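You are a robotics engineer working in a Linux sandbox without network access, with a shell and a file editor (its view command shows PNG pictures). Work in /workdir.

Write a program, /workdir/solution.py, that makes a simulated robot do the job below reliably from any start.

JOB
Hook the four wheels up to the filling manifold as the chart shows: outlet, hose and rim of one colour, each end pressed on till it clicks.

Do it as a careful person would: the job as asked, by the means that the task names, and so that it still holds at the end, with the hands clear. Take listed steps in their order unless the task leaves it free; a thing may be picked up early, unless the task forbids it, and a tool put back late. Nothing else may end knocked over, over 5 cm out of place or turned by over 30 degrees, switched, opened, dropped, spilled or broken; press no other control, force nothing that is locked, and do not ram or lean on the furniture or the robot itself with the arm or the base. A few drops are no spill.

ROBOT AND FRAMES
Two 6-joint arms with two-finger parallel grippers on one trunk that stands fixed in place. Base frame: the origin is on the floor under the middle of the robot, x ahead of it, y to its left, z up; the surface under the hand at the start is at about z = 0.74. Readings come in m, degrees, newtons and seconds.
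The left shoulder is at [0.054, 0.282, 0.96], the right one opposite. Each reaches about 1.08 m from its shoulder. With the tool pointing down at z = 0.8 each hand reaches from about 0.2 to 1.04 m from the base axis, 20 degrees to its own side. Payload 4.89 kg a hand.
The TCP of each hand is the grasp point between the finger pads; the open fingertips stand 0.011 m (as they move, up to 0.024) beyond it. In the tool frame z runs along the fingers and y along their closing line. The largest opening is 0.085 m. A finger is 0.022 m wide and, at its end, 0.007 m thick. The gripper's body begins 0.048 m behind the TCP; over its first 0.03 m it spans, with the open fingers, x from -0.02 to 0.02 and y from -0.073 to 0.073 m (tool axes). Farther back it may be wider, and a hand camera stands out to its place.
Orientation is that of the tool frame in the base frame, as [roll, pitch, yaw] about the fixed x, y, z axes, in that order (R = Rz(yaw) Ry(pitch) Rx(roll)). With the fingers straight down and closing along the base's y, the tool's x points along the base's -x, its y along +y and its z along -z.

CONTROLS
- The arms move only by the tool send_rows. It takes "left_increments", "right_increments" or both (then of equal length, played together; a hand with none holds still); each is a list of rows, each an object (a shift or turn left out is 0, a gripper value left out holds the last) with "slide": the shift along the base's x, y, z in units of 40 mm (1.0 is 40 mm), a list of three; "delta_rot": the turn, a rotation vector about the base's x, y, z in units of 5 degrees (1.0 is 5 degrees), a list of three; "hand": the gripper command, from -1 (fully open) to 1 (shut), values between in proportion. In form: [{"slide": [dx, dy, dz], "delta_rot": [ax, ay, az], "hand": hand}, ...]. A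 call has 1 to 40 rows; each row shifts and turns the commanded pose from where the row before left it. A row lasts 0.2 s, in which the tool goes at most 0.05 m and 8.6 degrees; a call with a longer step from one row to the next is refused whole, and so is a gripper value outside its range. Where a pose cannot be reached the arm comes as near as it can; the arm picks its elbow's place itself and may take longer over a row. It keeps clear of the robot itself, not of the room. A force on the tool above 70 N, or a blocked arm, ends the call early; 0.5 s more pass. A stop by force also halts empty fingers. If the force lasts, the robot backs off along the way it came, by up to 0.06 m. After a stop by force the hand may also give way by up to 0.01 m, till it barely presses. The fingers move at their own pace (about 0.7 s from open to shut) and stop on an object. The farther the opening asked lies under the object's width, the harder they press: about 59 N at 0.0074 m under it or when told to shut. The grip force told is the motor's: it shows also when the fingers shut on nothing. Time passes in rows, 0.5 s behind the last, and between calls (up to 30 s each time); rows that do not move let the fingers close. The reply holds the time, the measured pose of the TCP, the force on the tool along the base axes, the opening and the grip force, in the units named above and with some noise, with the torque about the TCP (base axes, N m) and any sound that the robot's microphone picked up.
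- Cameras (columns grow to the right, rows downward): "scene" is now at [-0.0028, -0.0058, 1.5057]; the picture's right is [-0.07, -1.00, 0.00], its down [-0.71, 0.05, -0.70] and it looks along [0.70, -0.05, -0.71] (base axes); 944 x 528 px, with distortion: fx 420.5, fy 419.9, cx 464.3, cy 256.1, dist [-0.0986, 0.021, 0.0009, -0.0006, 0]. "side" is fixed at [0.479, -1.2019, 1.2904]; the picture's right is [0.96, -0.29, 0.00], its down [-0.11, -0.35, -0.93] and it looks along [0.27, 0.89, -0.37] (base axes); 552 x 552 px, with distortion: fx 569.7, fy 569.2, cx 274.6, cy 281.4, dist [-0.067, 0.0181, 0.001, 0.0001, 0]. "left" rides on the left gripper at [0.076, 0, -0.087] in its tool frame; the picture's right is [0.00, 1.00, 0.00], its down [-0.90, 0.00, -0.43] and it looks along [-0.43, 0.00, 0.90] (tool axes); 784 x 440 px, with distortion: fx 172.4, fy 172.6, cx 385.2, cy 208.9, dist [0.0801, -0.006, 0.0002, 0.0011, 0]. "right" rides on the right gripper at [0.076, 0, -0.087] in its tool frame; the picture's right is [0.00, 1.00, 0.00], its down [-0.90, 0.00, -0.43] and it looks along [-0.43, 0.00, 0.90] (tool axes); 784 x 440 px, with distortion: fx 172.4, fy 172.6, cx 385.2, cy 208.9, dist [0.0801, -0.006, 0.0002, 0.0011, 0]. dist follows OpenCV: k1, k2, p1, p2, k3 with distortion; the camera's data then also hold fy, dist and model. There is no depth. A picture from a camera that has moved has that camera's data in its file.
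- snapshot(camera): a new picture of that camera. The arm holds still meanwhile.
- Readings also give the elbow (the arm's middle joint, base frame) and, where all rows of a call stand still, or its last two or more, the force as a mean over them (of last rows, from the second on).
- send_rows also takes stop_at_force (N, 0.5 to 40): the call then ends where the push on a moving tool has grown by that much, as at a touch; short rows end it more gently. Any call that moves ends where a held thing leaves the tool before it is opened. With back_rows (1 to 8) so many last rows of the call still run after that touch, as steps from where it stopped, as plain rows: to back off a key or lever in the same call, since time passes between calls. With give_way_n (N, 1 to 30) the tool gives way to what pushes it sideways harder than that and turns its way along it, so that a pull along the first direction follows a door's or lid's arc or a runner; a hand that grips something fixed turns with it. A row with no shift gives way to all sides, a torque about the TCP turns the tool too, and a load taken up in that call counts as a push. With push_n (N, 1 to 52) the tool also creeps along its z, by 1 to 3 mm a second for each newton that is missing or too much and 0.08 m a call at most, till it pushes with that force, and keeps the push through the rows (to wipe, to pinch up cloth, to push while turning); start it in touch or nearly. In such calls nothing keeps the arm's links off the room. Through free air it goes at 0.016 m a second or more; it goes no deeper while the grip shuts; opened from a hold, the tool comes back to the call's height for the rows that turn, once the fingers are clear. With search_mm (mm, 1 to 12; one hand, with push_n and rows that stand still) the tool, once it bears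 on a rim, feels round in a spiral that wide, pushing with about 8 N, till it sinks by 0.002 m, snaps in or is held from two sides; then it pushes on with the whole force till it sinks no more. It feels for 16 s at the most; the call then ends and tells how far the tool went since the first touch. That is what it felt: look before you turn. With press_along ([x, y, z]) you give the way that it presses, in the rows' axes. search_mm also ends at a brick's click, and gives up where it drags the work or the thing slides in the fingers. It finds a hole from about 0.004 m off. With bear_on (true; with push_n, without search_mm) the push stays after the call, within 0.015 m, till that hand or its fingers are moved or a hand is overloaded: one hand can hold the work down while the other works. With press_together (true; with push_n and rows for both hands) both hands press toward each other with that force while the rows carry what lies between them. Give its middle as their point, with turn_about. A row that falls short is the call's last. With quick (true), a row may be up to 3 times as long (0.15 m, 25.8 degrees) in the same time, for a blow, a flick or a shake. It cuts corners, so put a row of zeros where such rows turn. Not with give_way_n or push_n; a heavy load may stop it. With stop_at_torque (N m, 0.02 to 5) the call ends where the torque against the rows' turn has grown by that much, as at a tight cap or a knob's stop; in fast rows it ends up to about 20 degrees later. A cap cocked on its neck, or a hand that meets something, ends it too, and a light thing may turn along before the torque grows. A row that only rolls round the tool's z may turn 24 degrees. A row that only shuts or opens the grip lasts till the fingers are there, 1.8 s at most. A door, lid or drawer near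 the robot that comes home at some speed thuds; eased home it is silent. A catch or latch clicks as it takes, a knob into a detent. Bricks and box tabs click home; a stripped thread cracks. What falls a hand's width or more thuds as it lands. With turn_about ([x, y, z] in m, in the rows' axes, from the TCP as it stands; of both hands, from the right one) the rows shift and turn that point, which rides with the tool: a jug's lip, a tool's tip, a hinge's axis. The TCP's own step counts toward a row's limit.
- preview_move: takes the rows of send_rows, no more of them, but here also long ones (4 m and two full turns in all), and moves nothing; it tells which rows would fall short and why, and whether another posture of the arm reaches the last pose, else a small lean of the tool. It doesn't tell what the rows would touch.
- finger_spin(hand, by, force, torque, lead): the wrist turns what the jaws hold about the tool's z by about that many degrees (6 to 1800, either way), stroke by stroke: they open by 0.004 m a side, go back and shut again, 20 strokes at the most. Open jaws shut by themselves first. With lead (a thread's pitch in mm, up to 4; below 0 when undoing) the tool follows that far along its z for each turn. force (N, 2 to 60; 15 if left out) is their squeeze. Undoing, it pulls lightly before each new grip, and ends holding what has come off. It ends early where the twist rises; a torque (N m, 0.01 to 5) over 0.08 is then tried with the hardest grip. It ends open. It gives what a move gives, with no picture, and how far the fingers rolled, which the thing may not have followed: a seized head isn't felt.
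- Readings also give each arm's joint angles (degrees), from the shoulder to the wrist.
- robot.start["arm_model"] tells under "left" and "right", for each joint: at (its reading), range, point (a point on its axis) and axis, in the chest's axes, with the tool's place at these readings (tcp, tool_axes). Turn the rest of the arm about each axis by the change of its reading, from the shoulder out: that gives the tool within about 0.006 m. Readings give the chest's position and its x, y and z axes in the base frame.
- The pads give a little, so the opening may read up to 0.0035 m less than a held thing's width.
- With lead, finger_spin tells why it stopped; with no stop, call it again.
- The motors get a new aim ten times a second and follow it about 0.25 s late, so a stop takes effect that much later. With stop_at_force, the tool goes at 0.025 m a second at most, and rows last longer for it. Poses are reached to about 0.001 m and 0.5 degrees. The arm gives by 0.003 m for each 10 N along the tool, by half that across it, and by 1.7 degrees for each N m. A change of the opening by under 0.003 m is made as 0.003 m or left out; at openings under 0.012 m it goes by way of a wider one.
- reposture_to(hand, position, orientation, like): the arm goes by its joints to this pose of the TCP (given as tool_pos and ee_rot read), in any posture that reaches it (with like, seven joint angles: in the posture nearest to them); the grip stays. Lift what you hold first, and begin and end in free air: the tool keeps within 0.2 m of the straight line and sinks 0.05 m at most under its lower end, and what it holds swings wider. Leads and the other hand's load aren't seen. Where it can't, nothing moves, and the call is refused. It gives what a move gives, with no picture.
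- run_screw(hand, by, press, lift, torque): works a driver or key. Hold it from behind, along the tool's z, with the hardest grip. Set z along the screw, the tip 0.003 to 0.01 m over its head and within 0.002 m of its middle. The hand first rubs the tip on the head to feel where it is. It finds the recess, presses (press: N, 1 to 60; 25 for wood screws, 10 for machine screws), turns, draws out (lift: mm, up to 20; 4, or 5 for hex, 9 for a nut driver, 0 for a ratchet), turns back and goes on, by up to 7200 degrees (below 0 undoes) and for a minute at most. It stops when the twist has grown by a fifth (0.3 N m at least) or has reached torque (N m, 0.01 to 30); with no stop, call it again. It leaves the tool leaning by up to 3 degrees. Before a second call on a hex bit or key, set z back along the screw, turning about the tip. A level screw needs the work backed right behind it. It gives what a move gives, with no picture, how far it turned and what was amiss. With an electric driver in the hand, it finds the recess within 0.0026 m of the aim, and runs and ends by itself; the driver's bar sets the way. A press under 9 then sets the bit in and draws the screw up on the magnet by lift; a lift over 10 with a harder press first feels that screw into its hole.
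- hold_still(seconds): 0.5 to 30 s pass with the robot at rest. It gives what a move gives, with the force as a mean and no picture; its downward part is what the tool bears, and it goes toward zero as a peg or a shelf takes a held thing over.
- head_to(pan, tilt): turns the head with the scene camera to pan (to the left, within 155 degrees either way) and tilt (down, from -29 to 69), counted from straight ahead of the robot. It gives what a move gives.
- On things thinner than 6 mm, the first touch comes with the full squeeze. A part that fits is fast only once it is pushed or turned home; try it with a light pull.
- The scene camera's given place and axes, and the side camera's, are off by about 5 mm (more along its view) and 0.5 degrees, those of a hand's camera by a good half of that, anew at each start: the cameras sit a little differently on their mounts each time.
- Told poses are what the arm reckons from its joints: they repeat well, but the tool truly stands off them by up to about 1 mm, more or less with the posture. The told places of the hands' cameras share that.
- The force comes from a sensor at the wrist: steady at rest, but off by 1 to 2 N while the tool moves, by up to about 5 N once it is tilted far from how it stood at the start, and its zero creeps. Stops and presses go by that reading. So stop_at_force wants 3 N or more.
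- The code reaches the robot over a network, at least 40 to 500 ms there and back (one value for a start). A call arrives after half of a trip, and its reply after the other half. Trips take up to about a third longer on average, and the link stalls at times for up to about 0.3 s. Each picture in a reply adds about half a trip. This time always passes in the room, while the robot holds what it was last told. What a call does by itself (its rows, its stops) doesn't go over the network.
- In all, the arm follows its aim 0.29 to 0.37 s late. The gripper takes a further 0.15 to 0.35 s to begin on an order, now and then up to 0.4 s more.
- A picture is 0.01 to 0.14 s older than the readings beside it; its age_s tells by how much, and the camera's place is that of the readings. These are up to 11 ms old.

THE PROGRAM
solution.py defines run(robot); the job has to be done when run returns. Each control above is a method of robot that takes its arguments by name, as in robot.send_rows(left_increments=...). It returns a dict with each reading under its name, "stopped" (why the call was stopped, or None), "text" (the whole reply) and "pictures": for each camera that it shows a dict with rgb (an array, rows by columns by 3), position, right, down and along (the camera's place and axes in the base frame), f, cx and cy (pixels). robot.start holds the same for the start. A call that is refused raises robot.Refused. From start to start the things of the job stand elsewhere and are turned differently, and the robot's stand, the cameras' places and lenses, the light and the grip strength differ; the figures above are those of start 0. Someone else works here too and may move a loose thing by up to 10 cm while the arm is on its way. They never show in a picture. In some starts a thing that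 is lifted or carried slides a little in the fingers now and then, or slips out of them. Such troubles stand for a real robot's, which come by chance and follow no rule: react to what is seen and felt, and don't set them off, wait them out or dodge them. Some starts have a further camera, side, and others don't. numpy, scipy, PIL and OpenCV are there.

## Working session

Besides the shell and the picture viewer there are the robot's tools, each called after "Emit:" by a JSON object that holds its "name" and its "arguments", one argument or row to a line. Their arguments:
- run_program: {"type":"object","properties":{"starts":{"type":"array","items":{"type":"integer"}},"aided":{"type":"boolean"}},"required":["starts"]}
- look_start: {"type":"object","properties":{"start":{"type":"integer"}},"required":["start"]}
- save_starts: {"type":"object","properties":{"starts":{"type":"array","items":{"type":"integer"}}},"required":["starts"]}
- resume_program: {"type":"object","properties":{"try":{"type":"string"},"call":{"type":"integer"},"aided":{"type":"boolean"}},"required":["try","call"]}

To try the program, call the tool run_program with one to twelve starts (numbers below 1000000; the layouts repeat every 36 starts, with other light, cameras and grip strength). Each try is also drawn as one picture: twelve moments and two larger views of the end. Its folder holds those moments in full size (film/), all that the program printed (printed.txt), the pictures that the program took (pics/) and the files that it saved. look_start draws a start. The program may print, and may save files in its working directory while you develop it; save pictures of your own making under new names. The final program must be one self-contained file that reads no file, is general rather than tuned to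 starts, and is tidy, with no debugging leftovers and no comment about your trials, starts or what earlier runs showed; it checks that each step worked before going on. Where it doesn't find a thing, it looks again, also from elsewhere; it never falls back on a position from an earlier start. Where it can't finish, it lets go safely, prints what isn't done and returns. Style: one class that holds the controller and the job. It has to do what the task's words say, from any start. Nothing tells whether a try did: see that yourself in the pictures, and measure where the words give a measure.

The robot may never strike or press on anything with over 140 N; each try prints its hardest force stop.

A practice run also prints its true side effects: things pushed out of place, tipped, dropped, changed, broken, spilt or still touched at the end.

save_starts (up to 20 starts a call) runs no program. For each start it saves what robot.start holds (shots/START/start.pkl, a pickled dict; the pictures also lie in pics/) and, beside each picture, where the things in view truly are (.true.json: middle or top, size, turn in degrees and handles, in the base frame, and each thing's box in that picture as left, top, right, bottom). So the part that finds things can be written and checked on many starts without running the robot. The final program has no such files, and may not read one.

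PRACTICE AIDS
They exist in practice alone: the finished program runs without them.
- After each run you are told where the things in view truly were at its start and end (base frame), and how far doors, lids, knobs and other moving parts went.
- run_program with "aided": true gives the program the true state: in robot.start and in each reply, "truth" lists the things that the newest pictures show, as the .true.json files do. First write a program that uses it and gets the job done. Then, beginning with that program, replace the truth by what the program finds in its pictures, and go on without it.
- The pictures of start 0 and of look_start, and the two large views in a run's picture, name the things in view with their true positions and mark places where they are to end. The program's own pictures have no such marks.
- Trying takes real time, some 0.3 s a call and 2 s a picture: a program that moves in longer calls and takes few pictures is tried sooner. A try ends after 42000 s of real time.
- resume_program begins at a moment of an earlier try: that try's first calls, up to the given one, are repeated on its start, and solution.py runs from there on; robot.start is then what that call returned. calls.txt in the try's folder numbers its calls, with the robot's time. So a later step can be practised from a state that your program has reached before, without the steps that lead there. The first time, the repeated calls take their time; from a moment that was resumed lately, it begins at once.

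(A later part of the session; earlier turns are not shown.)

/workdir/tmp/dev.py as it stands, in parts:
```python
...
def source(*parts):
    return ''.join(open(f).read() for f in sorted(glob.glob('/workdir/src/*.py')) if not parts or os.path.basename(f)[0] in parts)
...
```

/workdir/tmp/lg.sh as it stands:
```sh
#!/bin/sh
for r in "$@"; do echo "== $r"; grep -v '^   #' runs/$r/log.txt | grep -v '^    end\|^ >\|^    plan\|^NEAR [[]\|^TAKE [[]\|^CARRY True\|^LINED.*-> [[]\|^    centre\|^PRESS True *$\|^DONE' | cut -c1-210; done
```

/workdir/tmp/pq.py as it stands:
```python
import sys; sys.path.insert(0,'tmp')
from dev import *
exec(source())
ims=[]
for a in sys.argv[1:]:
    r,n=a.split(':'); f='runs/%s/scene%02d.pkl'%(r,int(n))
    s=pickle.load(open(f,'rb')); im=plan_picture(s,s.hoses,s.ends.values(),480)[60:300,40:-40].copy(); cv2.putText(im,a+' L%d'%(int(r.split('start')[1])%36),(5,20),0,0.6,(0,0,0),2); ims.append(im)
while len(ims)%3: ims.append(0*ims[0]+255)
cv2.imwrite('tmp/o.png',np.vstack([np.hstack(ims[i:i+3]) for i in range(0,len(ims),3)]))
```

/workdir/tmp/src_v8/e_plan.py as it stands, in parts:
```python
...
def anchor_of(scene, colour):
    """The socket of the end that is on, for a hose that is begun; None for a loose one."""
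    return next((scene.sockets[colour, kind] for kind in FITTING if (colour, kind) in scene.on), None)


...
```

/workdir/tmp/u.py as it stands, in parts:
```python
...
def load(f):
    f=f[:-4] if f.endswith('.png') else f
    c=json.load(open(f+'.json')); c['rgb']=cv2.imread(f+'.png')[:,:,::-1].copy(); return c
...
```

View /workdir/tmp/a.png

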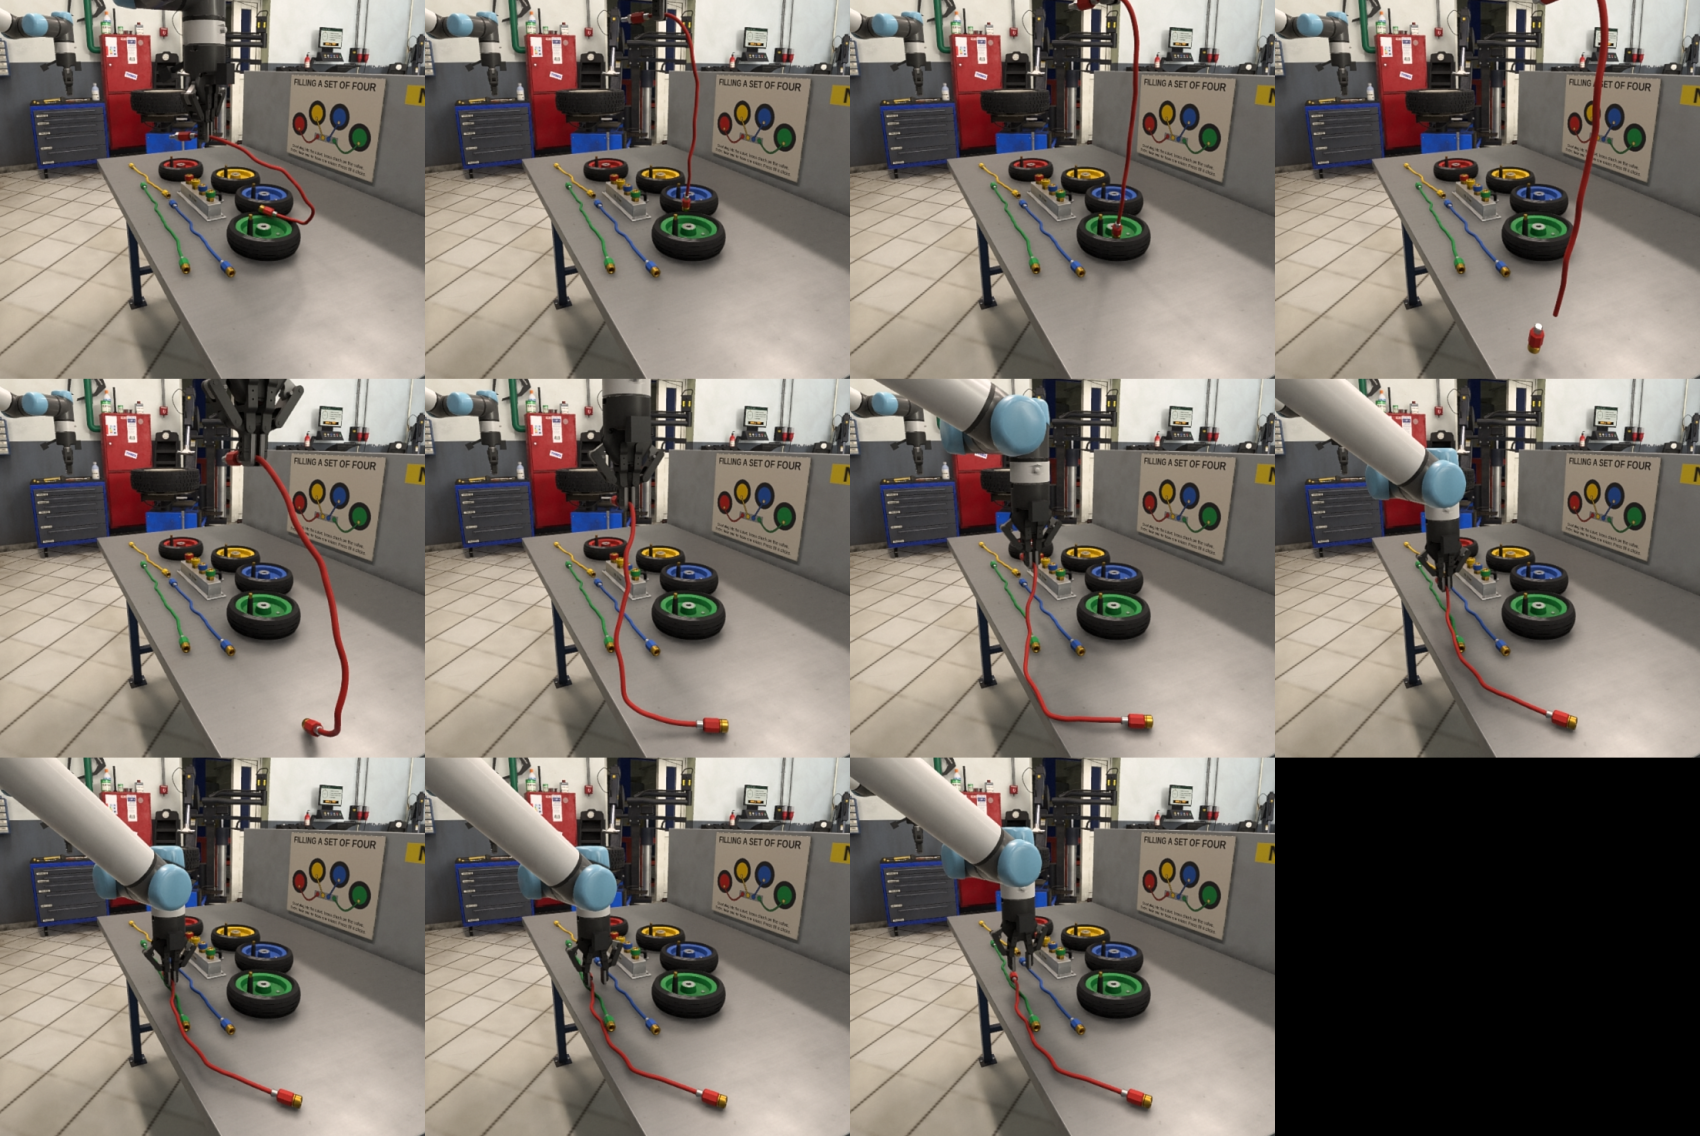

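View /workdir/tmp/o.png

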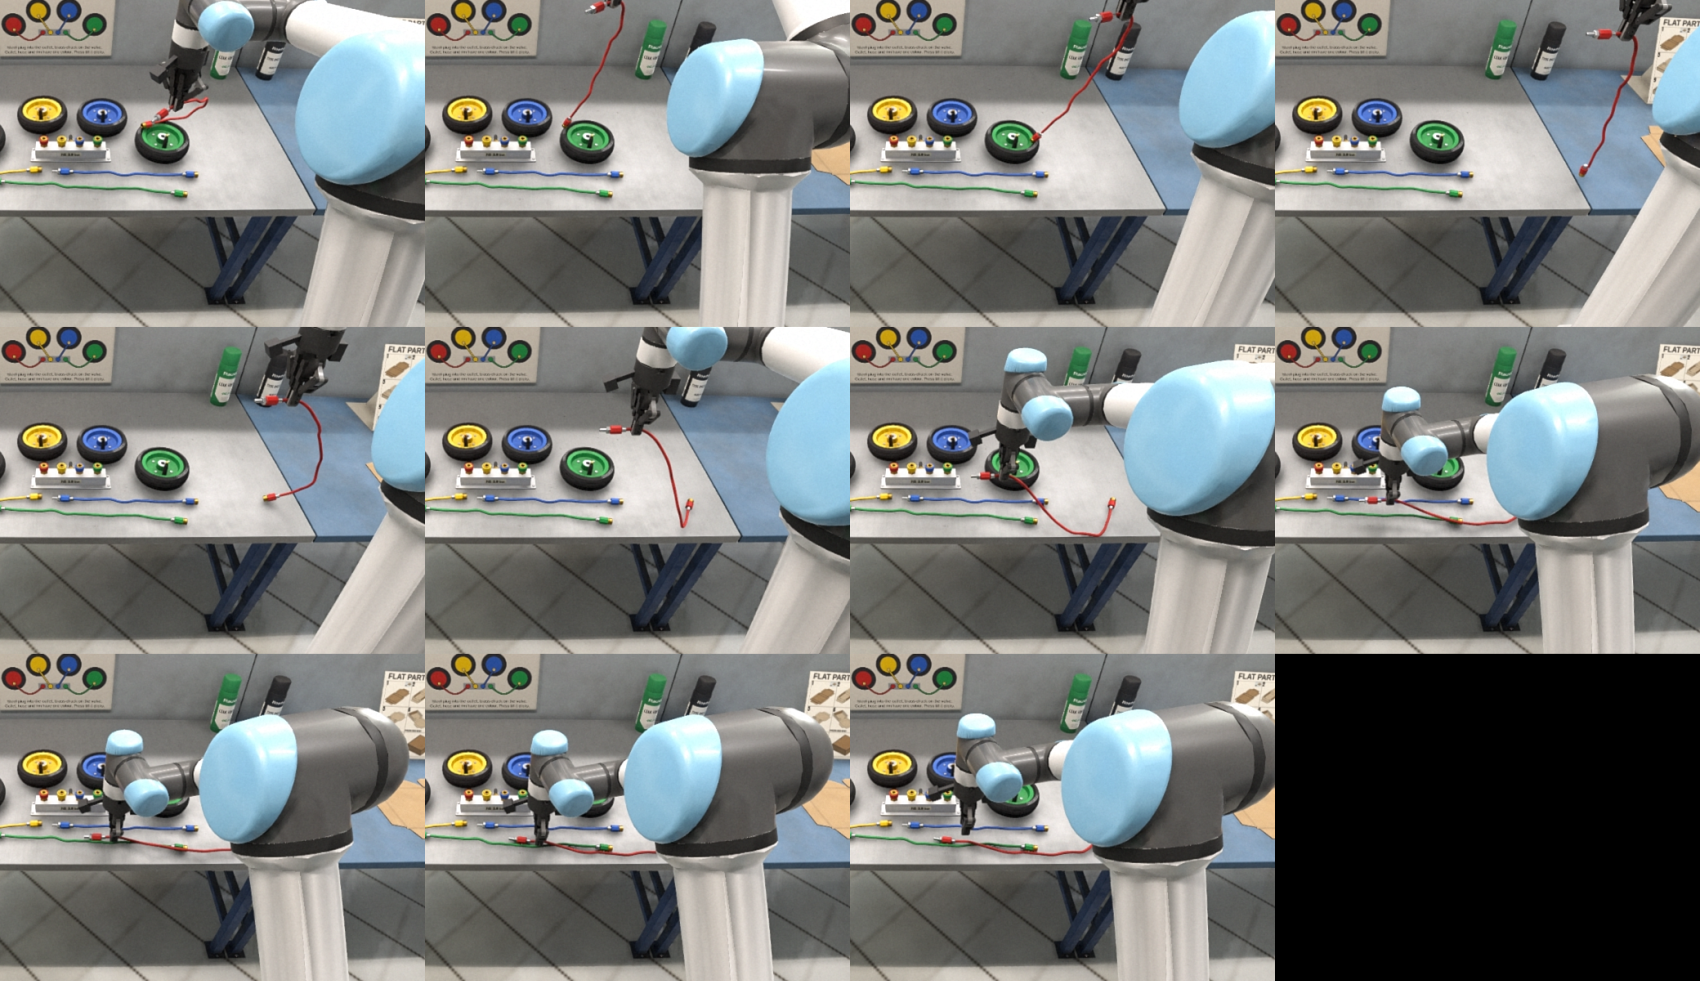

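```bash
cd /workdir && cat > tmp/lay.py <<'E'
import sys,re,os; sys.path.insert(0,'tmp')
from dev import *
exec(source())
for run in sys.argv[1:]:
    L=open(run+'/log.txt').read().split('\nSTEP ')[1:]
    for blk in L:
        head=blk.split('\n')[0]
        m=re.match(r'(\d+) (\w+) (\w+) hose .*beyond ([\d.]+) \| hang (\w+) to \[(.*?)\] az (-?\d+)',head)
        if not m: continue
        n=int(m[1]); c=m[3]
        f=run+'/scene%02d.pkl'%(n+1)
        if not os.path.exists(f): continue
        s=pickle.load(open(f,'rb'))
        if anchor_of(s,c) is not None: continue
        to=np.array(m[6].split(),float); B=lambda p:(p-s.manifold.middle)@s.manifold.front
        pts=s.hoses[c]
        ends=sorted([(np.linalg.norm(f.middle-to),B(f.middle)) for k,f in s.ends.items() if k[0]==c])
        print(run[5:],n,m[2][0],c,'beyond',m[4],'hang',m[5],'ok' if 'CARRY True' in blk else 'NO','plan %.3f'%B(to),'range',len(pts) and (B(pts).min().round(3),B(pts).max().round(3)),'ends',np.round(ends,3).tolist())
E
python tmp/lay.py runs/02[469]_* runs/036_*; for r in 134 138 139 146 147 150 157 159 168 43 45; do tmp/lg.sh 036_start$r | sed 's/SURVEY True on/S/; s/{.*//' | grep -v '^S \|^LAID\|^INCOMPLETE 8' | sed 's/ | grasp.*| seat/ seat/; s/ | grasp.*beyond/ beyond/' ; done
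```

```text
024_start48 8 l blue beyond 0.06 hang False ok plan 0.068 range (np.float64(0.064), np.float64(0.085)) ends [[0.057, 0.074], [0.295, 0.078]]
024_start75 4 l red beyond 0.06 hang False ok plan 0.066 range (np.float64(0.065), np.float64(0.142)) ends [[0.058, 0.075], [0.432, 0.133]]
024_start75 7 l red beyond 0.10 hang False ok plan 0.121 range (np.float64(0.081), np.float64(0.131)) ends [[0.105, 0.12], [0.382, 0.091]]
024_start75 9 l red beyond 0.06 hang False ok plan 0.116 range (np.float64(0.114), np.float64(0.148)) ends [[0.051, 0.119], [0.44, 0.136]]
024_start75 17 l yellow beyond 0.06 hang False ok plan 0.066 range (np.float64(0.062), np.float64(0.082)) ends [[0.06, 0.073], [0.29, 0.072]]
024_start75 19 l yellow beyond 0.06 hang False ok plan 0.090 range (np.float64(0.073), np.float64(0.104)) ends [[0.055, 0.094], [0.298, 0.081]]
024_start84 1 l green beyond 0.06 hang False ok plan 0.125 range (np.float64(0.112), np.float64(0.141)) ends [[0.055, 0.119], [0.435, 0.123]]
024_start84 11 l blue beyond 0.06 hang False ok plan 0.096 range (np.float64(0.08), np.float64(0.106)) ends [[0.057, 0.097], [0.295, 0.088]]
024_start96 10 l blue beyond 0.06 hang False ok plan 0.099 range (np.float64(0.084), np.float64(0.105)) ends [[0.054, 0.094], [0.3, 0.092]]
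024_start96 11 l blue beyond 0.06 hang False ok plan 0.070 range (np.float64(0.061), np.float64(0.093)) ends [[0.059, 0.07], [0.295, 0.083]]
026_start110 7 r red beyond 0.06 hang False ok plan 0.071 range (np.float64(0.062), np.float64(0.178)) ends [[0.056, 0.069], [0.434, 0.167]]
026_start40 4 l yellow beyond 0.06 hang False ok plan 0.066 range (np.float64(0.054), np.float64(0.082)) ends [[0.048, 0.074], [0.306, 0.064]]
026_start50 11 l blue beyond 0.06 hang False ok plan 0.092 range 0 ends []
026_start53 4 l yellow beyond 0.06 hang False ok plan 0.075 range (np.float64(0.061), np.float64(0.081)) ends [[0.055, 0.075], [0.296, 0.072]]
026_start67 4 r red beyond 0.06 hang False ok plan 0.091 range (np.float64(0.089), np.float64(0.134)) ends [[0.059, 0.098], [0.435, 0.126]]
029_start103 4 r red beyond 0.06 hang False ok plan 0.095 range (np.float64(0.085), np.float64(0.135)) ends [[0.06, 0.093], [0.432, 0.128]]
029_start120 5 l green beyond 0.06 hang False ok plan 0.119 range (np.float64(0.113), np.float64(0.143)) ends [[0.051, 0.12], [0.44, 0.132]]
029_start120 8 r yellow beyond 0.06 hang False ok plan 0.121 range (np.float64(0.106), np.float64(0.129)) ends [[0.054, 0.122], [0.299, 0.114]]
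029_start120 10 l yellow beyond 0.06 hang False ok plan 0.069 range (np.float64(0.061), np.float64(0.087)) ends [[0.053, 0.07], [0.3, 0.08]]
029_start120 13 l blue beyond 0.06 hang False ok plan 0.119 range (np.float64(0.106), np.float64(0.133)) ends [[0.052, 0.124], [0.302, 0.103]]
029_start120 18 l yellow beyond 0.06 hang False ok plan 0.120 range (np.float64(0.1), np.float64(0.129)) ends [[0.061, 0.122], [0.291, 0.107]]
029_start132 2 l red beyond 0.16 hang True ok plan 0.120 range (np.float64(0.012), np.float64(0.123)) ends [[0.066, 0.13], [0.291, 0.1]]
029_start132 8 r red beyond 0.06 hang False ok plan 0.120 range (np.float64(0.078), np.float64(0.14)) ends [[0.045, 0.124], [0.434, 0.086]]
029_start37 5 l yellow beyond 0.06 hang False ok plan 0.090 range (np.float64(0.068), np.float64(0.101)) ends [[0.052, 0.096], [0.302, 0.078]]
029_start41 5 l green beyond 0.06 hang False ok plan 0.119 range (np.float64(0.115), np.float64(0.139)) ends [[0.057, 0.123], [0.433, 0.131]]
029_start85 8 l red beyond 0.06 hang False ok plan 0.119 range (np.float64(0.113), np.float64(0.149)) ends [[0.05, 0.121], [0.444, 0.14]]
029_start85 9 r yellow beyond 0.06 hang False NO plan 0.121 range 0 ends []
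029_start86 7 r blue beyond 0.06 hang True ok plan 0.121 range (np.float64(0.075), np.float64(0.116)) ends [[0.066, 0.083], [0.297, 0.11]]
029_start86 8 l green beyond 0.06 hang False ok plan 0.121 range (np.float64(0.09), np.float64(0.129)) ends [[0.077, 0.12], [0.408, 0.096]]
029_start89 4 r yellow beyond 0.06 hang False ok plan 0.074 range (np.float64(0.059), np.float64(0.106)) ends [[0.05, 0.07], [0.298, 0.095]]
029_start89 5 l red beyond 0.06 hang False ok plan 0.074 range (np.float64(0.062), np.float64(0.137)) ends [[0.056, 0.07], [0.432, 0.128]]
029_start98 2 r red beyond 0.06 hang True ok plan 0.121 range (np.float64(0.111), np.float64(0.159)) ends [[0.06, 0.121], [0.432, 0.149]]
029_start98 8 r yellow beyond 0.06 hang False ok plan 0.115 range (np.float64(0.096), np.float64(0.125)) ends [[0.051, 0.119], [0.302, 0.107]]
029_start98 11 r blue beyond 0.16 hang False NO plan 0.095 range (np.float64(0.118), np.float64(0.226)) ends [[0.166, 0.095], [0.374, 0.134]]
029_start98 13 r blue beyond 0.06 hang True ok plan 0.118 range (np.float64(0.037), np.float64(0.138)) ends [[0.061, 0.104], [0.177, 0.069]]
036_start134 1 r green beyond 0.06 hang True ok plan 0.116 range (np.float64(0.122), np.float64(0.152)) ends [[0.061, 0.122], [0.431, 0.144]]
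036_start134 2 r blue beyond 0.06 hang False ok plan 0.066 range (np.float64(0.06), np.float64(0.076)) ends [[0.053, 0.071], [0.295, 0.066]]
036_start134 5 l red beyond 0.06 hang False ok plan 0.098 range (np.float64(0.087), np.float64(0.117)) ends [[0.05, 0.094], [0.443, 0.096]]
036_start138 1 r green beyond 0.10 hang True ok plan 0.091 range (np.float64(0.083), np.float64(0.125)) ends [[0.094, 0.092], [0.39, 0.12]]
036_start138 5 r blue beyond 0.06 hang False ok plan 0.073 range (np.float64(0.06), np.float64(0.08)) ends [[0.049, 0.07], [0.306, 0.072]]
036_start139 5 r red beyond 0.06 hang False ok plan 0.093 range (np.float64(0.088), np.float64(0.136)) ends [[0.051, 0.096], [0.444, 0.131]]
036_start139 6 l green beyond 0.06 hang False ok plan 0.067 range (np.float64(0.062), np.float64(0.089)) ends [[0.059, 0.07], [0.432, 0.095]]
036_start139 7 r red beyond 0.06 hang False ok plan 0.093 range (np.float64(0.089), np.float64(0.125)) ends [[0.056, 0.097], [0.436, 0.117]]
036_start139 10 r blue beyond 0.16 hang True ok plan 0.091 range (np.float64(0.0), np.float64(0.137)) ends [[0.095, 0.007], [0.193, 0.1]]
036_start146 6 r red beyond 0.06 hang False ok plan 0.065 range (np.float64(0.062), np.float64(0.176)) ends [[0.057, 0.069], [0.428, 0.166]]
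036_start147 3 r green beyond 0.06 hang True ok plan 0.100 range (np.float64(0.087), np.float64(0.117)) ends [[0.055, 0.095], [0.435, 0.115]]
036_start150 1 r red beyond 0.16 hang True ok plan 0.094 range (np.float64(0.063), np.float64(0.225)) ends [[0.061, 0.075], [0.287, 0.112]]
036_start156 1 r red beyond 0.06 hang True ok plan 0.119 range 0 ends []
036_start156 5 l blue beyond 0.06 hang False ok plan 0.070 range (np.float64(0.061), np.float64(0.081)) ends [[0.05, 0.07], [0.304, 0.071]]
036_start168 1 l red beyond 0.16 hang True ok plan 0.119 range (np.float64(0.015), np.float64(0.142)) ends [[0.059, 0.129], [0.312, 0.086]]
036_start43 9 r blue beyond 0.10 hang True ok plan 0.074 range (np.float64(0.05), np.float64(0.088)) ends [[0.088, 0.062], [0.262, 0.085]]
== 036_start134
STEP 1 right green hose cost 11.6 beyond 0.06 | hang True to [ 0.69 -0.58  0.78] az 91
STEP 2 right blue hose cost 2.2 beyond 0.06 | hang False to [ 0.74 -0.58  0.77] az 91
STEP 3 left yellow plug cost 6.8 seat az 50 c0.0 | hang True land [0.72 0.13]
STEP 4 left yellow chuck cost 1.5 seat az -80 c0.0 | hang False land [ 0.8  -0.07]
STEP 5 left red hose cost 2.5 beyond 0.06 | hang False to [0.7  0.33 0.78] az -89
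STEP 6 right blue plug cost 7.3 seat az 90 c0.0 | hang True land [0.72 0.08]
STEP 7 right blue chuck cost 6.5 seat az 90 c0.0 | hang False land [ 0.8  -0.12]
STEP 8 right green chuck cost 3.7 seat az 110 c0.0 | hang True land [ 0.69 -0.02]
STEP 9 left green plug cost 7.9 seat az -10 c0.0 | hang False land [ 0.84 -0.37]
STEP 10 left red chuck cost 6.2 seat az -70 c0.0 | hang True land [ 0.67 -0.15]
STEP 11 left red plug cost 1.7 seat az 0 c0.2 | hang False land [0.82 0.17]
real 2241.709519147873 cpu 257.711608214
== 036_start138
STEP 1 right green hose cost 5.8 beyond 0.10 | hang True to [ 0.71 -0.12  0.77] az -90
STEP 2 left yellow plug cost 5.2 seat az 70 c0.0 | hang True land [0.71 0.23]
STEP 3 left yellow hose cost 2.5 beyond 0.06 | hang False to [ 0.7  -0.15  0.79] az 60
STEP 4 left yellow chuck cost 5.3 seat az -90 c0.0 | hang False land [0.8  0.02]
STEP 5 right blue hose cost 2.6 beyond 0.06 | hang False to [ 0.73 -0.49  0.78] az 90
STEP 6 right blue chuck cost 7.4 seat az 90 c0.0 | hang True land [0.75 0.04]
STEP 7 left blue plug cost 0.4 seat az 0 c0.0 | hang False land [ 0.92 -0.1 ]
STEP 8 left red chuck cost 4.0 seat az -100 c0.0 | hang True land [ 0.68 -0.06]
STEP 9 left red plug cost 3.3 seat az -40 c0.3 | hang False land [0.81 0.27]
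STEP 10 right green chuck cost 4.2 seat az 90 c0.0 | hang True land [0.7  0.07]
PRESS False 
STEP 11 left green plug cost 1.1 seat az 0 c0.0 | hang False land [ 0.83 -0.27]
real 2153.6407198905945 cpu 226.410866695
== 036_start139
STEP 1 right yellow plug cost 5.7 seat az 100 c0.0 | hang True land [0.7  0.17]
STEP 2 left yellow chuck cost 3.6 seat az -90 c0.0 | hang False land [ 0.8  -0.03]
TAKE None 0.0359
FAILED
STEP 3 left yellow hose cost 2.0 beyond 0.06 | hang False to [0.72 0.16 0.79] az -66
STEP 4 left yellow chuck cost 1.3 seat az -90 c0.0 | hang False land [ 0.8  -0.03]
STEP 5 right red hose cost 2.9 beyond 0.06 | hang False to [ 0.71 -0.54  0.78] az 90
STEP 6 left green hose cost 2.6 beyond 0.06 | hang False to [0.73 0.43 0.78] az -90
INCOMPLETE 14 ['blue plug']
STEP 7 right red hose cost 3.6 beyond 0.06 | hang False to [ 0.71 -0.54  0.78] az 90
STEP 8 left red plug cost 4.4 seat az -70 c0.2 | hang False land [ 0.72 -0.35]
STEP 9 right red chuck cost 1.9 seat az 0 c0.0 | hang False land [0.8  0.02]
STEP 10 right blue hose cost 7.6 beyond 0.16 | hang True to [ 0.71 -0.35  0.78] az -90
STEP 11 right blue chuck cost 6.7 seat az 100 c0.0 | hang True land [ 0.74 -0.01]
STEP 12 right blue hose cost 3.4 beyond 0.09 | hang False to [ 0.76 -0.23  0.81] az 30
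STEP 13 right blue plug cost 0.7 seat az 0 c0.0 | hang False land [ 0.91 -0.14]
STEP 14 right green chuck cost 0.3 seat az 110 c0.0 | hang False land [0.71 0.04]
STEP 15 right green hose cost 7.8 beyond 0.24 | hang False to [ 0.78 -0.17  0.82] az -72
STEP 16 right green plug cost 3.6 seat az -10 c0.0 | hang False land [ 0.83 -0.33]
real 2584.16633272171 cpu 347.673105952
== 036_start146
STEP 1 left blue plug cost 4.8 seat az -100 c0.5 | hang False land [ 0.73 -0.28]
STEP 2 right blue chuck cost 0.5 seat az 90 c0.0 | hang False land [ 0.8  -0.07]
STEP 3 left yellow chuck cost 5.9 seat az -100 c0.0 | hang True land [ 0.72 -0.09]
PRESS False 
STEP 4 left yellow plug cost 0.7 seat az 0 c0.0 | hang False land [0.89 0.05]
STEP 5 right green chuck cost 1.5 seat az 80 c0.0 | hang False land [0.67 0.03]
INCOMPLETE 14 ['green plug']
STEP 6 right red hose cost 2.9 beyond 0.06 | hang False to [ 0.74 -0.53  0.77] az 90
STEP 7 left green plug cost 1.4 seat az -10 c0.0 | hang False land [ 0.82 -0.32]
STEP 8 right red plug cost 3.6 seat az -60 c0.0 | hang False land [ 0.72 -0.35]
STEP 9 right red chuck cost 4.5 seat az 0 c0.0 | hang False land [0.8  0.03]
real 1715.3840510845184 cpu 167.787429677
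== 036_start147
STEP 1 left blue plug cost 3.2 seat az -100 c0.5 | hang False land [ 0.77 -0.13]
STEP 2 right blue chuck cost 1.2 seat az 70 c0.0 | hang False land [0.85 0.07]
STEP 3 right green hose cost 8.4 beyond 0.06 | hang True to [ 0.75 -0.02  0.78] az -90
STEP 4 left yellow plug cost 6.5 seat az -110 c0.0 | hang True land [ 0.72 -0.06]
STEP 5 left yellow hose cost 2.9 beyond 0.09 | hang False to [ 0.79 -0.04  0.81] az 72
STEP 6 left yellow chuck cost 4.1 seat az -80 c0.0 | hang False land [0.85 0.12]
STEP 7 left red chuck cost 4.1 seat az -100 c0.0 | hang True land [0.74 0.06]
STEP 8 left red plug cost 1.3 seat az 0 c0.0 | hang False land [0.87 0.38]
STEP 9 left green chuck cost 6.0 seat az -80 c0.0 | hang False land [ 0.71 -0.45]
STEP 10 right green plug cost 1.5 seat az -10 c0.0 | hang False land [ 0.87 -0.18]
real 2051.254105091095 cpu 201.495990063
== 036_start150
INCOMPLETE 14 ['red chuck']
STEP 1 right red hose cost 8.8 beyond 0.16 | hang True to [ 0.71 -0.23  0.77] az -89
STEP 2 right yellow plug cost 6.9 seat az 110 c0.0 | hang True land [0.69 0.16]
STEP 3 left yellow chuck cost 3.0 seat az -90 c0.0 | hang False land [ 0.8  -0.03]
STEP 4 right blue chuck cost 7.5 seat az 100 c0.0 | hang True land [ 0.71 -0.07]
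STEP 5 left blue plug cost 1.1 seat az -10 c0.0 | hang False land [ 0.92 -0.15]
STEP 6 left red chuck cost 1.0 seat az -110 c0.0 | hang False land [ 0.71 -0.14]
STEP 7 left red plug cost 6.1 seat az -40 c0.8 | hang False land [0.8  0.23]
STEP 8 right green chuck cost 1.1 seat az 90 c0.0 | hang False land [0.68 0.01]
STEP 9 right green plug cost 1.5 seat az 0 c0.0 | hang False land [ 0.79 -0.33]
real 1824.8971898555756 cpu 199.297279237
== 036_start157
STEP 1 left blue plug cost 3.4 seat az -110 c0.0 | hang False land [ 0.72 -0.23]
STEP 2 right blue chuck cost 0.6 seat az 90 c0.0 | hang False land [ 0.8  -0.03]
STEP 3 left yellow plug cost 7.1 seat az -100 c0.0 | hang True land [ 0.69 -0.17]
STEP 4 left yellow chuck cost 5.8 seat az -90 c0.0 | hang False land [0.8  0.02]
STEP 5 right green chuck cost 1.6 seat az 80 c0.0 | hang False land [0.69 0.05]
STEP 6 left green plug cost 1.9 seat az -10 c0.0 | hang False land [ 0.82 -0.27]
STEP 7 left red chuck cost 3.4 seat az -100 c0.0 | hang True land [ 0.69 -0.03]
STEP 8 left red plug cost 1.3 seat az 0 c0.0 | hang False land [0.82 0.31]
real 1622.335045337677 cpu 172.091801422
== 036_start159
STEP 1 left yellow plug cost 5.0 seat az 70 c0.0 | hang True land [0.71 0.23]
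STEP 2 left yellow chuck cost 1.5 seat az -90 c0.0 | hang False land [0.8  0.03]
STEP 3 right blue plug cost 7.4 seat az 110 c0.0 | hang True land [0.68 0.16]
STEP 4 right blue chuck cost 0.6 seat az 90 c0.0 | hang False land [ 0.8  -0.02]
STEP 5 right green chuck cost 3.1 seat az 90 c0.0 | hang False land [0.7  0.02]
STEP 6 left green hose cost 2.5 beyond 0.06 | hang False to [0.71 0.06 0.78] az -72
TAKE None 0.0361
STEP 7 left green plug cost 3.2 seat az -10 c0.0 | hang False land [ 0.82 -0.26]
STEP 8 left red chuck cost 3.7 seat az -90 c0.0 | hang True land [ 0.69 -0.07]
STEP 9 left red plug cost 2.7 seat az -20 c0.2 | hang False land [0.82 0.28]
real 1725.5433139801025 cpu 182.524850086
== 036_start168
STEP 1 left red hose cost 9.0 beyond 0.16 | hang True to [0.68 0.17 0.77] az 91
STEP 2 right blue plug cost 2.7 seat az -70 c0.0 | hang False land [ 0.73 -0.23]
STEP 3 right blue chuck cost 1.2 seat az 90 c0.0 | hang False land [ 0.8  -0.03]
STEP 4 right green chuck cost 1.2 seat az 100 c0.0 | hang False land [0.68 0.05]
STEP 5 left green plug cost 8.9 seat az -10 c0.0 | hang False land [ 0.82 -0.27]
PRESS True [('green', 'plug')]
STEP 6 right green plug RESEAT cost 2.1 az 40
RESEATED True
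STEP 7 left yellow chuck cost 4.9 seat az -100 c0.0 | hang True land [ 0.73 -0.06]
STEP 8 left yellow plug cost 2.0 seat az 10 c0.0 | hang False land [0.88 0.09]
STEP 9 left red chuck cost 3.0 seat az 90 c0.0 | hang False land [0.68 0.55]
STEP 10 left red plug cost 1.4 seat az 10 c0.0 | hang False land [0.82 0.26]
real 1864.7213666439056 cpu 203.518088387
== 036_start43
STEP 1 left yellow plug cost 4.8 seat az 70 c0.0 | hang True land [0.73 0.23]
PRESS False 
PRESS True [('yellow', 'plug')]
STEP 2 left yellow plug RESEAT cost 0.3 az -10
RESEATED False
STEP 3 right yellow plug RESEAT cost 0.2 az 80
RESEATED True
STEP 4 left yellow chuck cost 4.4 seat az -30 c0.0 | hang False land [0.8  0.03]
STEP 5 left red chuck cost 4.4 seat az -110 c0.0 | hang True land [ 0.67 -0.05]
PRESS True [('red', 'chuck')]
STEP 6 left red chuck RESEAT cost -0.1 az -30
RESEATED True
STEP 7 left red plug cost 1.8 seat az 0 c0.2 | hang False land [0.82 0.27]
PRESS True [('red', 'plug')]
STEP 8 left red plug RESEAT cost 0.3 az -80
RESEATED True
STEP 9 right blue hose cost 7.4 beyond 0.10 | hang True to [ 0.73 -0.29  0.78] az -89
STEP 10 right blue chuck cost 7.5 seat az 90 c0.0 | hang True land [0.75 0.05]
STEP 11 left blue plug cost 0.3 seat az 0 c0.0 | hang False land [ 0.92 -0.1 ]
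STEP 12 right green chuck cost 2.0 seat az 100 c0.0 | hang False land [0.68 0.06]
STEP 13 left green plug cost 1.3 seat az 0 c0.0 | hang False land [ 0.81 -0.23]
real 2245.541764497757 cpu 232.074952871
== 036_start45
STEP 1 left blue plug cost 1.1 seat az -120 c0.0 | hang False land [ 0.72 -0.18]
STEP 2 right blue chuck cost 0.5 seat az 90 c0.0 | hang False land [0.8  0.02]
STEP 3 left yellow plug cost 6.0 seat az -100 c0.0 | hang True land [ 0.7  -0.12]
STEP 4 left yellow chuck cost 0.6 seat az -90 c0.0 | hang False land [0.8  0.07]
STEP 5 right green chuck cost 1.6 seat az 90 c0.0 | hang False land [0.68 0.1 ]
STEP 6 left green plug cost 1.3 seat az 0 c0.0 | hang False land [ 0.82 -0.22]
STEP 7 left red chuck cost 3.3 seat az -110 c0.0 | hang True land [ 0.69 -0.01]
STEP 8 left red plug cost 1.1 seat az 0 c0.0 | hang False land [0.84 0.32]
real 1755.8504948616028 cpu 157.645879696
```

```bash
cd /workdir && python tmp/pq.py 036_start150:1 036_start150:2 036_start150:6 036_start168:1 036_start168:2 036_start168:9 036_start139:10 036_start139:11 029_start132:3 029_start98:13 029_start98:14 036_start43:10
```

```text
(no output)
```

View /workdir/tmp/o.png

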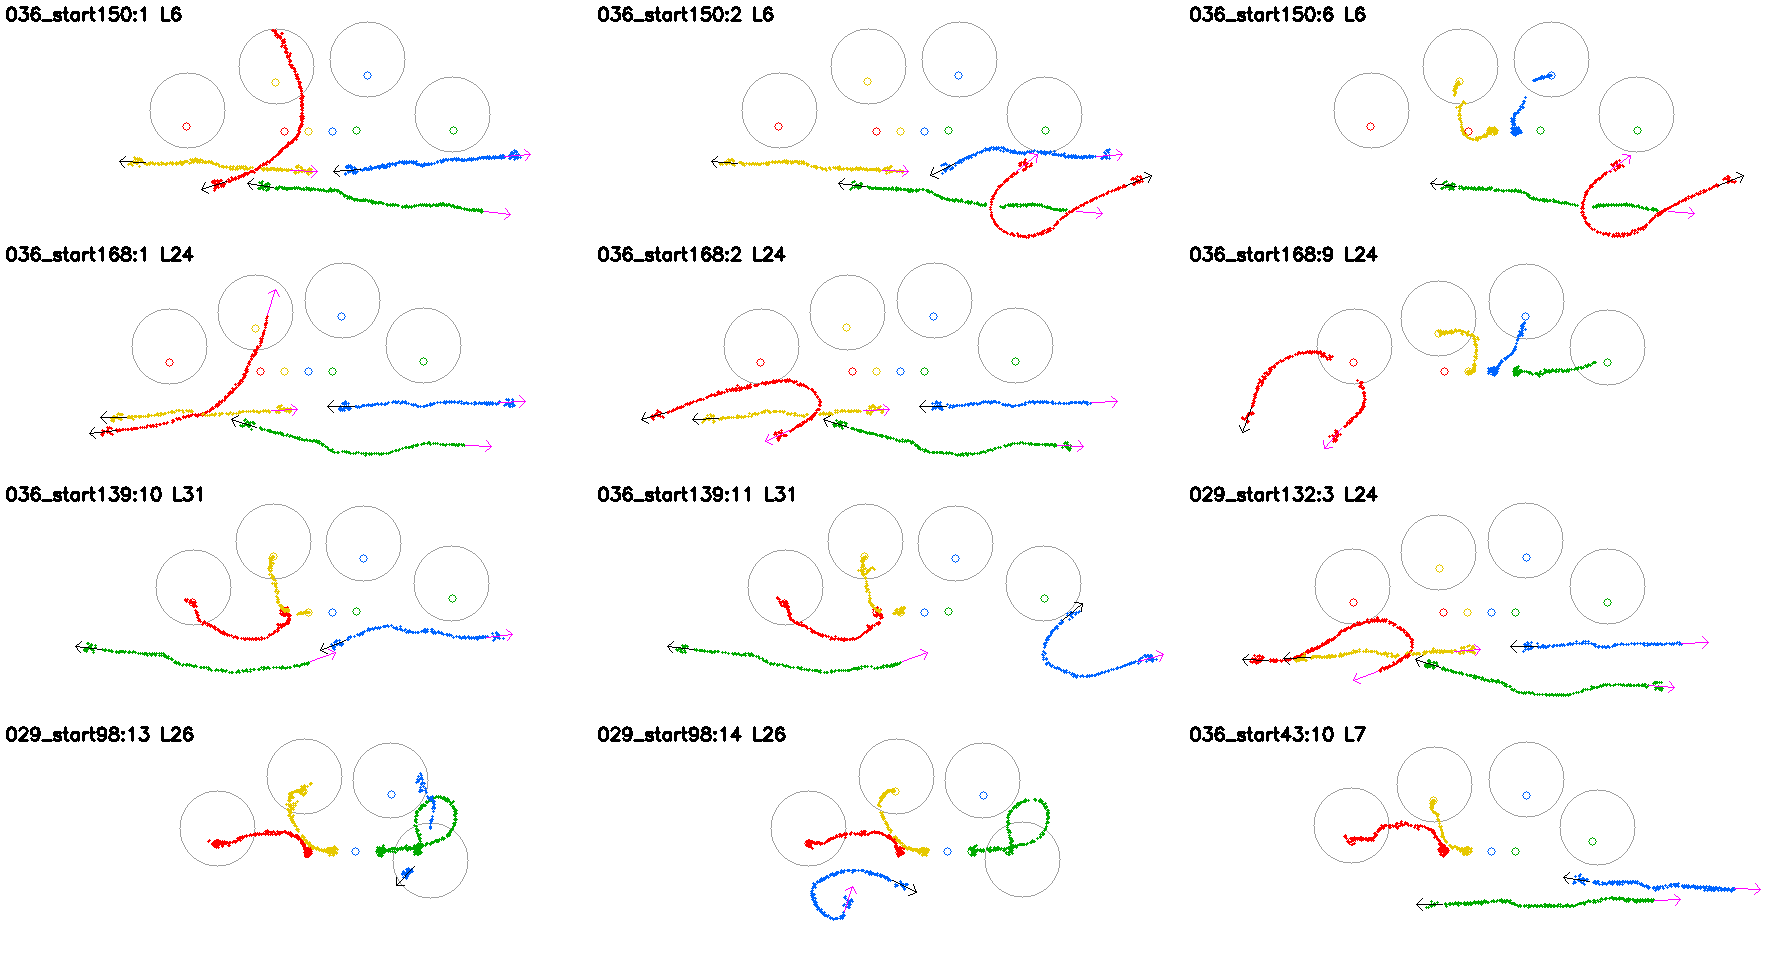

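```bash
cd /workdir && grep -B9 '^STEP 7' runs/036_start168/log.txt | grep 'plan\|STEP' | cut -c1-200; grep -B9 '^STEP 10' runs/036_start139/log.txt | grep 'plan\|STEP' | cut -c1-200; grep -B9 '^STEP 1 ' runs/036_start1{50,68,56}/log.txt | grep 'plan\|STEP' | cut -c1-220; cat tmp/rq.py; python tmp/pq.py 036_start168:7 036_start168:8 036_start139:5 036_start139:6 036_start139:7 036_start139:8 036_start139:12 036_start139:15 036_start146:6
```

```text
    plan 5.1s red shift left red hose cost 5.7 | grasp c0.7 slant 90 open 0.036 az -67 at [0.73 0.43 0.74] beyond 0.06 | hang True to [ 0.68 -0.13  0.78] az 91
    plan 1.2s yellow chuck left yellow chuck cost 4.9 | grasp c0.2 slant 45 open 0.036 az 94 at [0.72 0.03 0.75] | seat az -100 c0.0 | hang True land [ 0.73 -0.06]
    plan 1.4s yellow plug left yellow plug cost 6.1 | grasp c0.1 slant 45 open 0.036 az -88 at [0.7  0.37 0.75] | seat az -100 c0.0 | hang True land [ 0.69 -0.17]
    plan 5.7s yellow shift right yellow hose cost 2.5 | grasp c0.7 slant 90 open 0.036 az 90 at [0.72 0.08 0.74] beyond 0.06 | hang False to [ 0.71 -0.49  0.78] az 91
STEP 7 left yellow chuck cost 4.9 | grasp c0.2 slant 45 open 0.036 az 94 at [0.72 0.03 0.75] | seat az -100 c0.0 | hang True land [ 0.73 -0.06]
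    plan 0.6s blue chuck right blue chuck cost 16.5 | grasp c1.9 slant 65 open 0.027 az 95 at [ 0.75 -0.42  0.75] | seat az 40 c0.0 | hang True land [ 0.74 -0.  ]
    plan 0.2s blue plug None
    plan 2.0s blue shift right blue hose cost 7.6 | grasp c0.7 slant 90 open 0.036 az -108 at [ 0.76 -0.23  0.74] beyond 0.16 | hang True to [ 0.71 -0.35  0.78] az -90
STEP 10 right blue hose cost 7.6 | grasp c0.7 slant 90 open 0.036 az -108 at [ 0.76 -0.23  0.74] beyond 0.16 | hang True to [ 0.71 -0.35  0.78] az -90
runs/036_start150/log.txt-    plan 5.6s red shift right red hose cost 8.8 | grasp c0.0 slant 90 open 0.036 az -176 at [ 0.87 -0.01  0.82] beyond 0.16 | hang True to [ 0.71 -0.23  0.77] az -89
runs/036_start150/log.txt:STEP 1 right red hose cost 8.8 | grasp c0.0 slant 90 open 0.036 az -176 at [ 0.87 -0.01  0.82] beyond 0.16 | hang True to [ 0.71 -0.23  0.77] az -89
runs/036_start168/log.txt-    plan 4.2s red shift left red hose cost 9.0 | grasp c0.0 slant 90 open 0.036 az 138 at [0.77 0.12 0.78] beyond 0.16 | hang True to [0.68 0.17 0.77] az 91
runs/036_start168/log.txt:STEP 1 left red hose cost 9.0 | grasp c0.0 slant 90 open 0.036 az 138 at [0.77 0.12 0.78] beyond 0.16 | hang True to [0.68 0.17 0.77] az 91
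runs/036_start156/log.txt-    plan 3.9s red shift right red hose cost 9.3 | grasp c0.1 slant 90 open 0.036 az -54 at [ 0.68 -0.25  0.76] beyond 0.06 | hang True to [ 0.68 -0.11  0.77] az -90
runs/036_start156/log.txt:STEP 1 right red hose cost 9.3 | grasp c0.1 slant 90 open 0.036 az -54 at [ 0.68 -0.25  0.76] beyond 0.06 | hang True to [ 0.68 -0.11  0.77] az -90
import sys,re; sys.path.insert(0,'tmp')
from dev import *
exec(source())
exec(open('tmp/dev_job.py').read().split('def _fit')[0])
np.set_printoptions(precision=3,suppress=True)
mode=sys.argv[1]
for run in sys.argv[2:]:
    run,*ks=run.split(':')
    for blk in open(run+'/log.txt').read().split('\nSTEP ')[1:]:
        head=blk.split('\n')[0]; w=head.split()
        if w[1]=='None' or 'RESEAT' in head: continue
        k=int(w[0]); c,kind=w[2:4]
        if ks and str(k) not in ks: continue
        s=pickle.load(open(run+'/scene%02d.pkl'%k,'rb')); t=time.time()
        if mode=='first':
            if kind=='hose' or anchor_of(s,c) is not None: continue
            p=press_plan(s,s.ends[c,kind],lambda:0)
        elif mode=='shift':
            if kind!='hose': continue
            p=shift_plan(s,c,lambda:0)
        else:
            j=WheelHookUp.__new__(WheelHookUp); j.scene=s; j.setbacks=Counter(); j.random=np.random.default_rng(0); j.pressed={e:Record(snapped=True) for e in s.on}
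            p=j.next_plan()
        short=lambda x:re.sub(r'slant.*?at \[.*?\]','',x or 'None')
        print(run[5:].replace('_start',':'),k,short(head[len(w[0])+1:]),'\n        ->',short(_brief(p)),'%.1fs'%(time.time()-t),flush=True)
```

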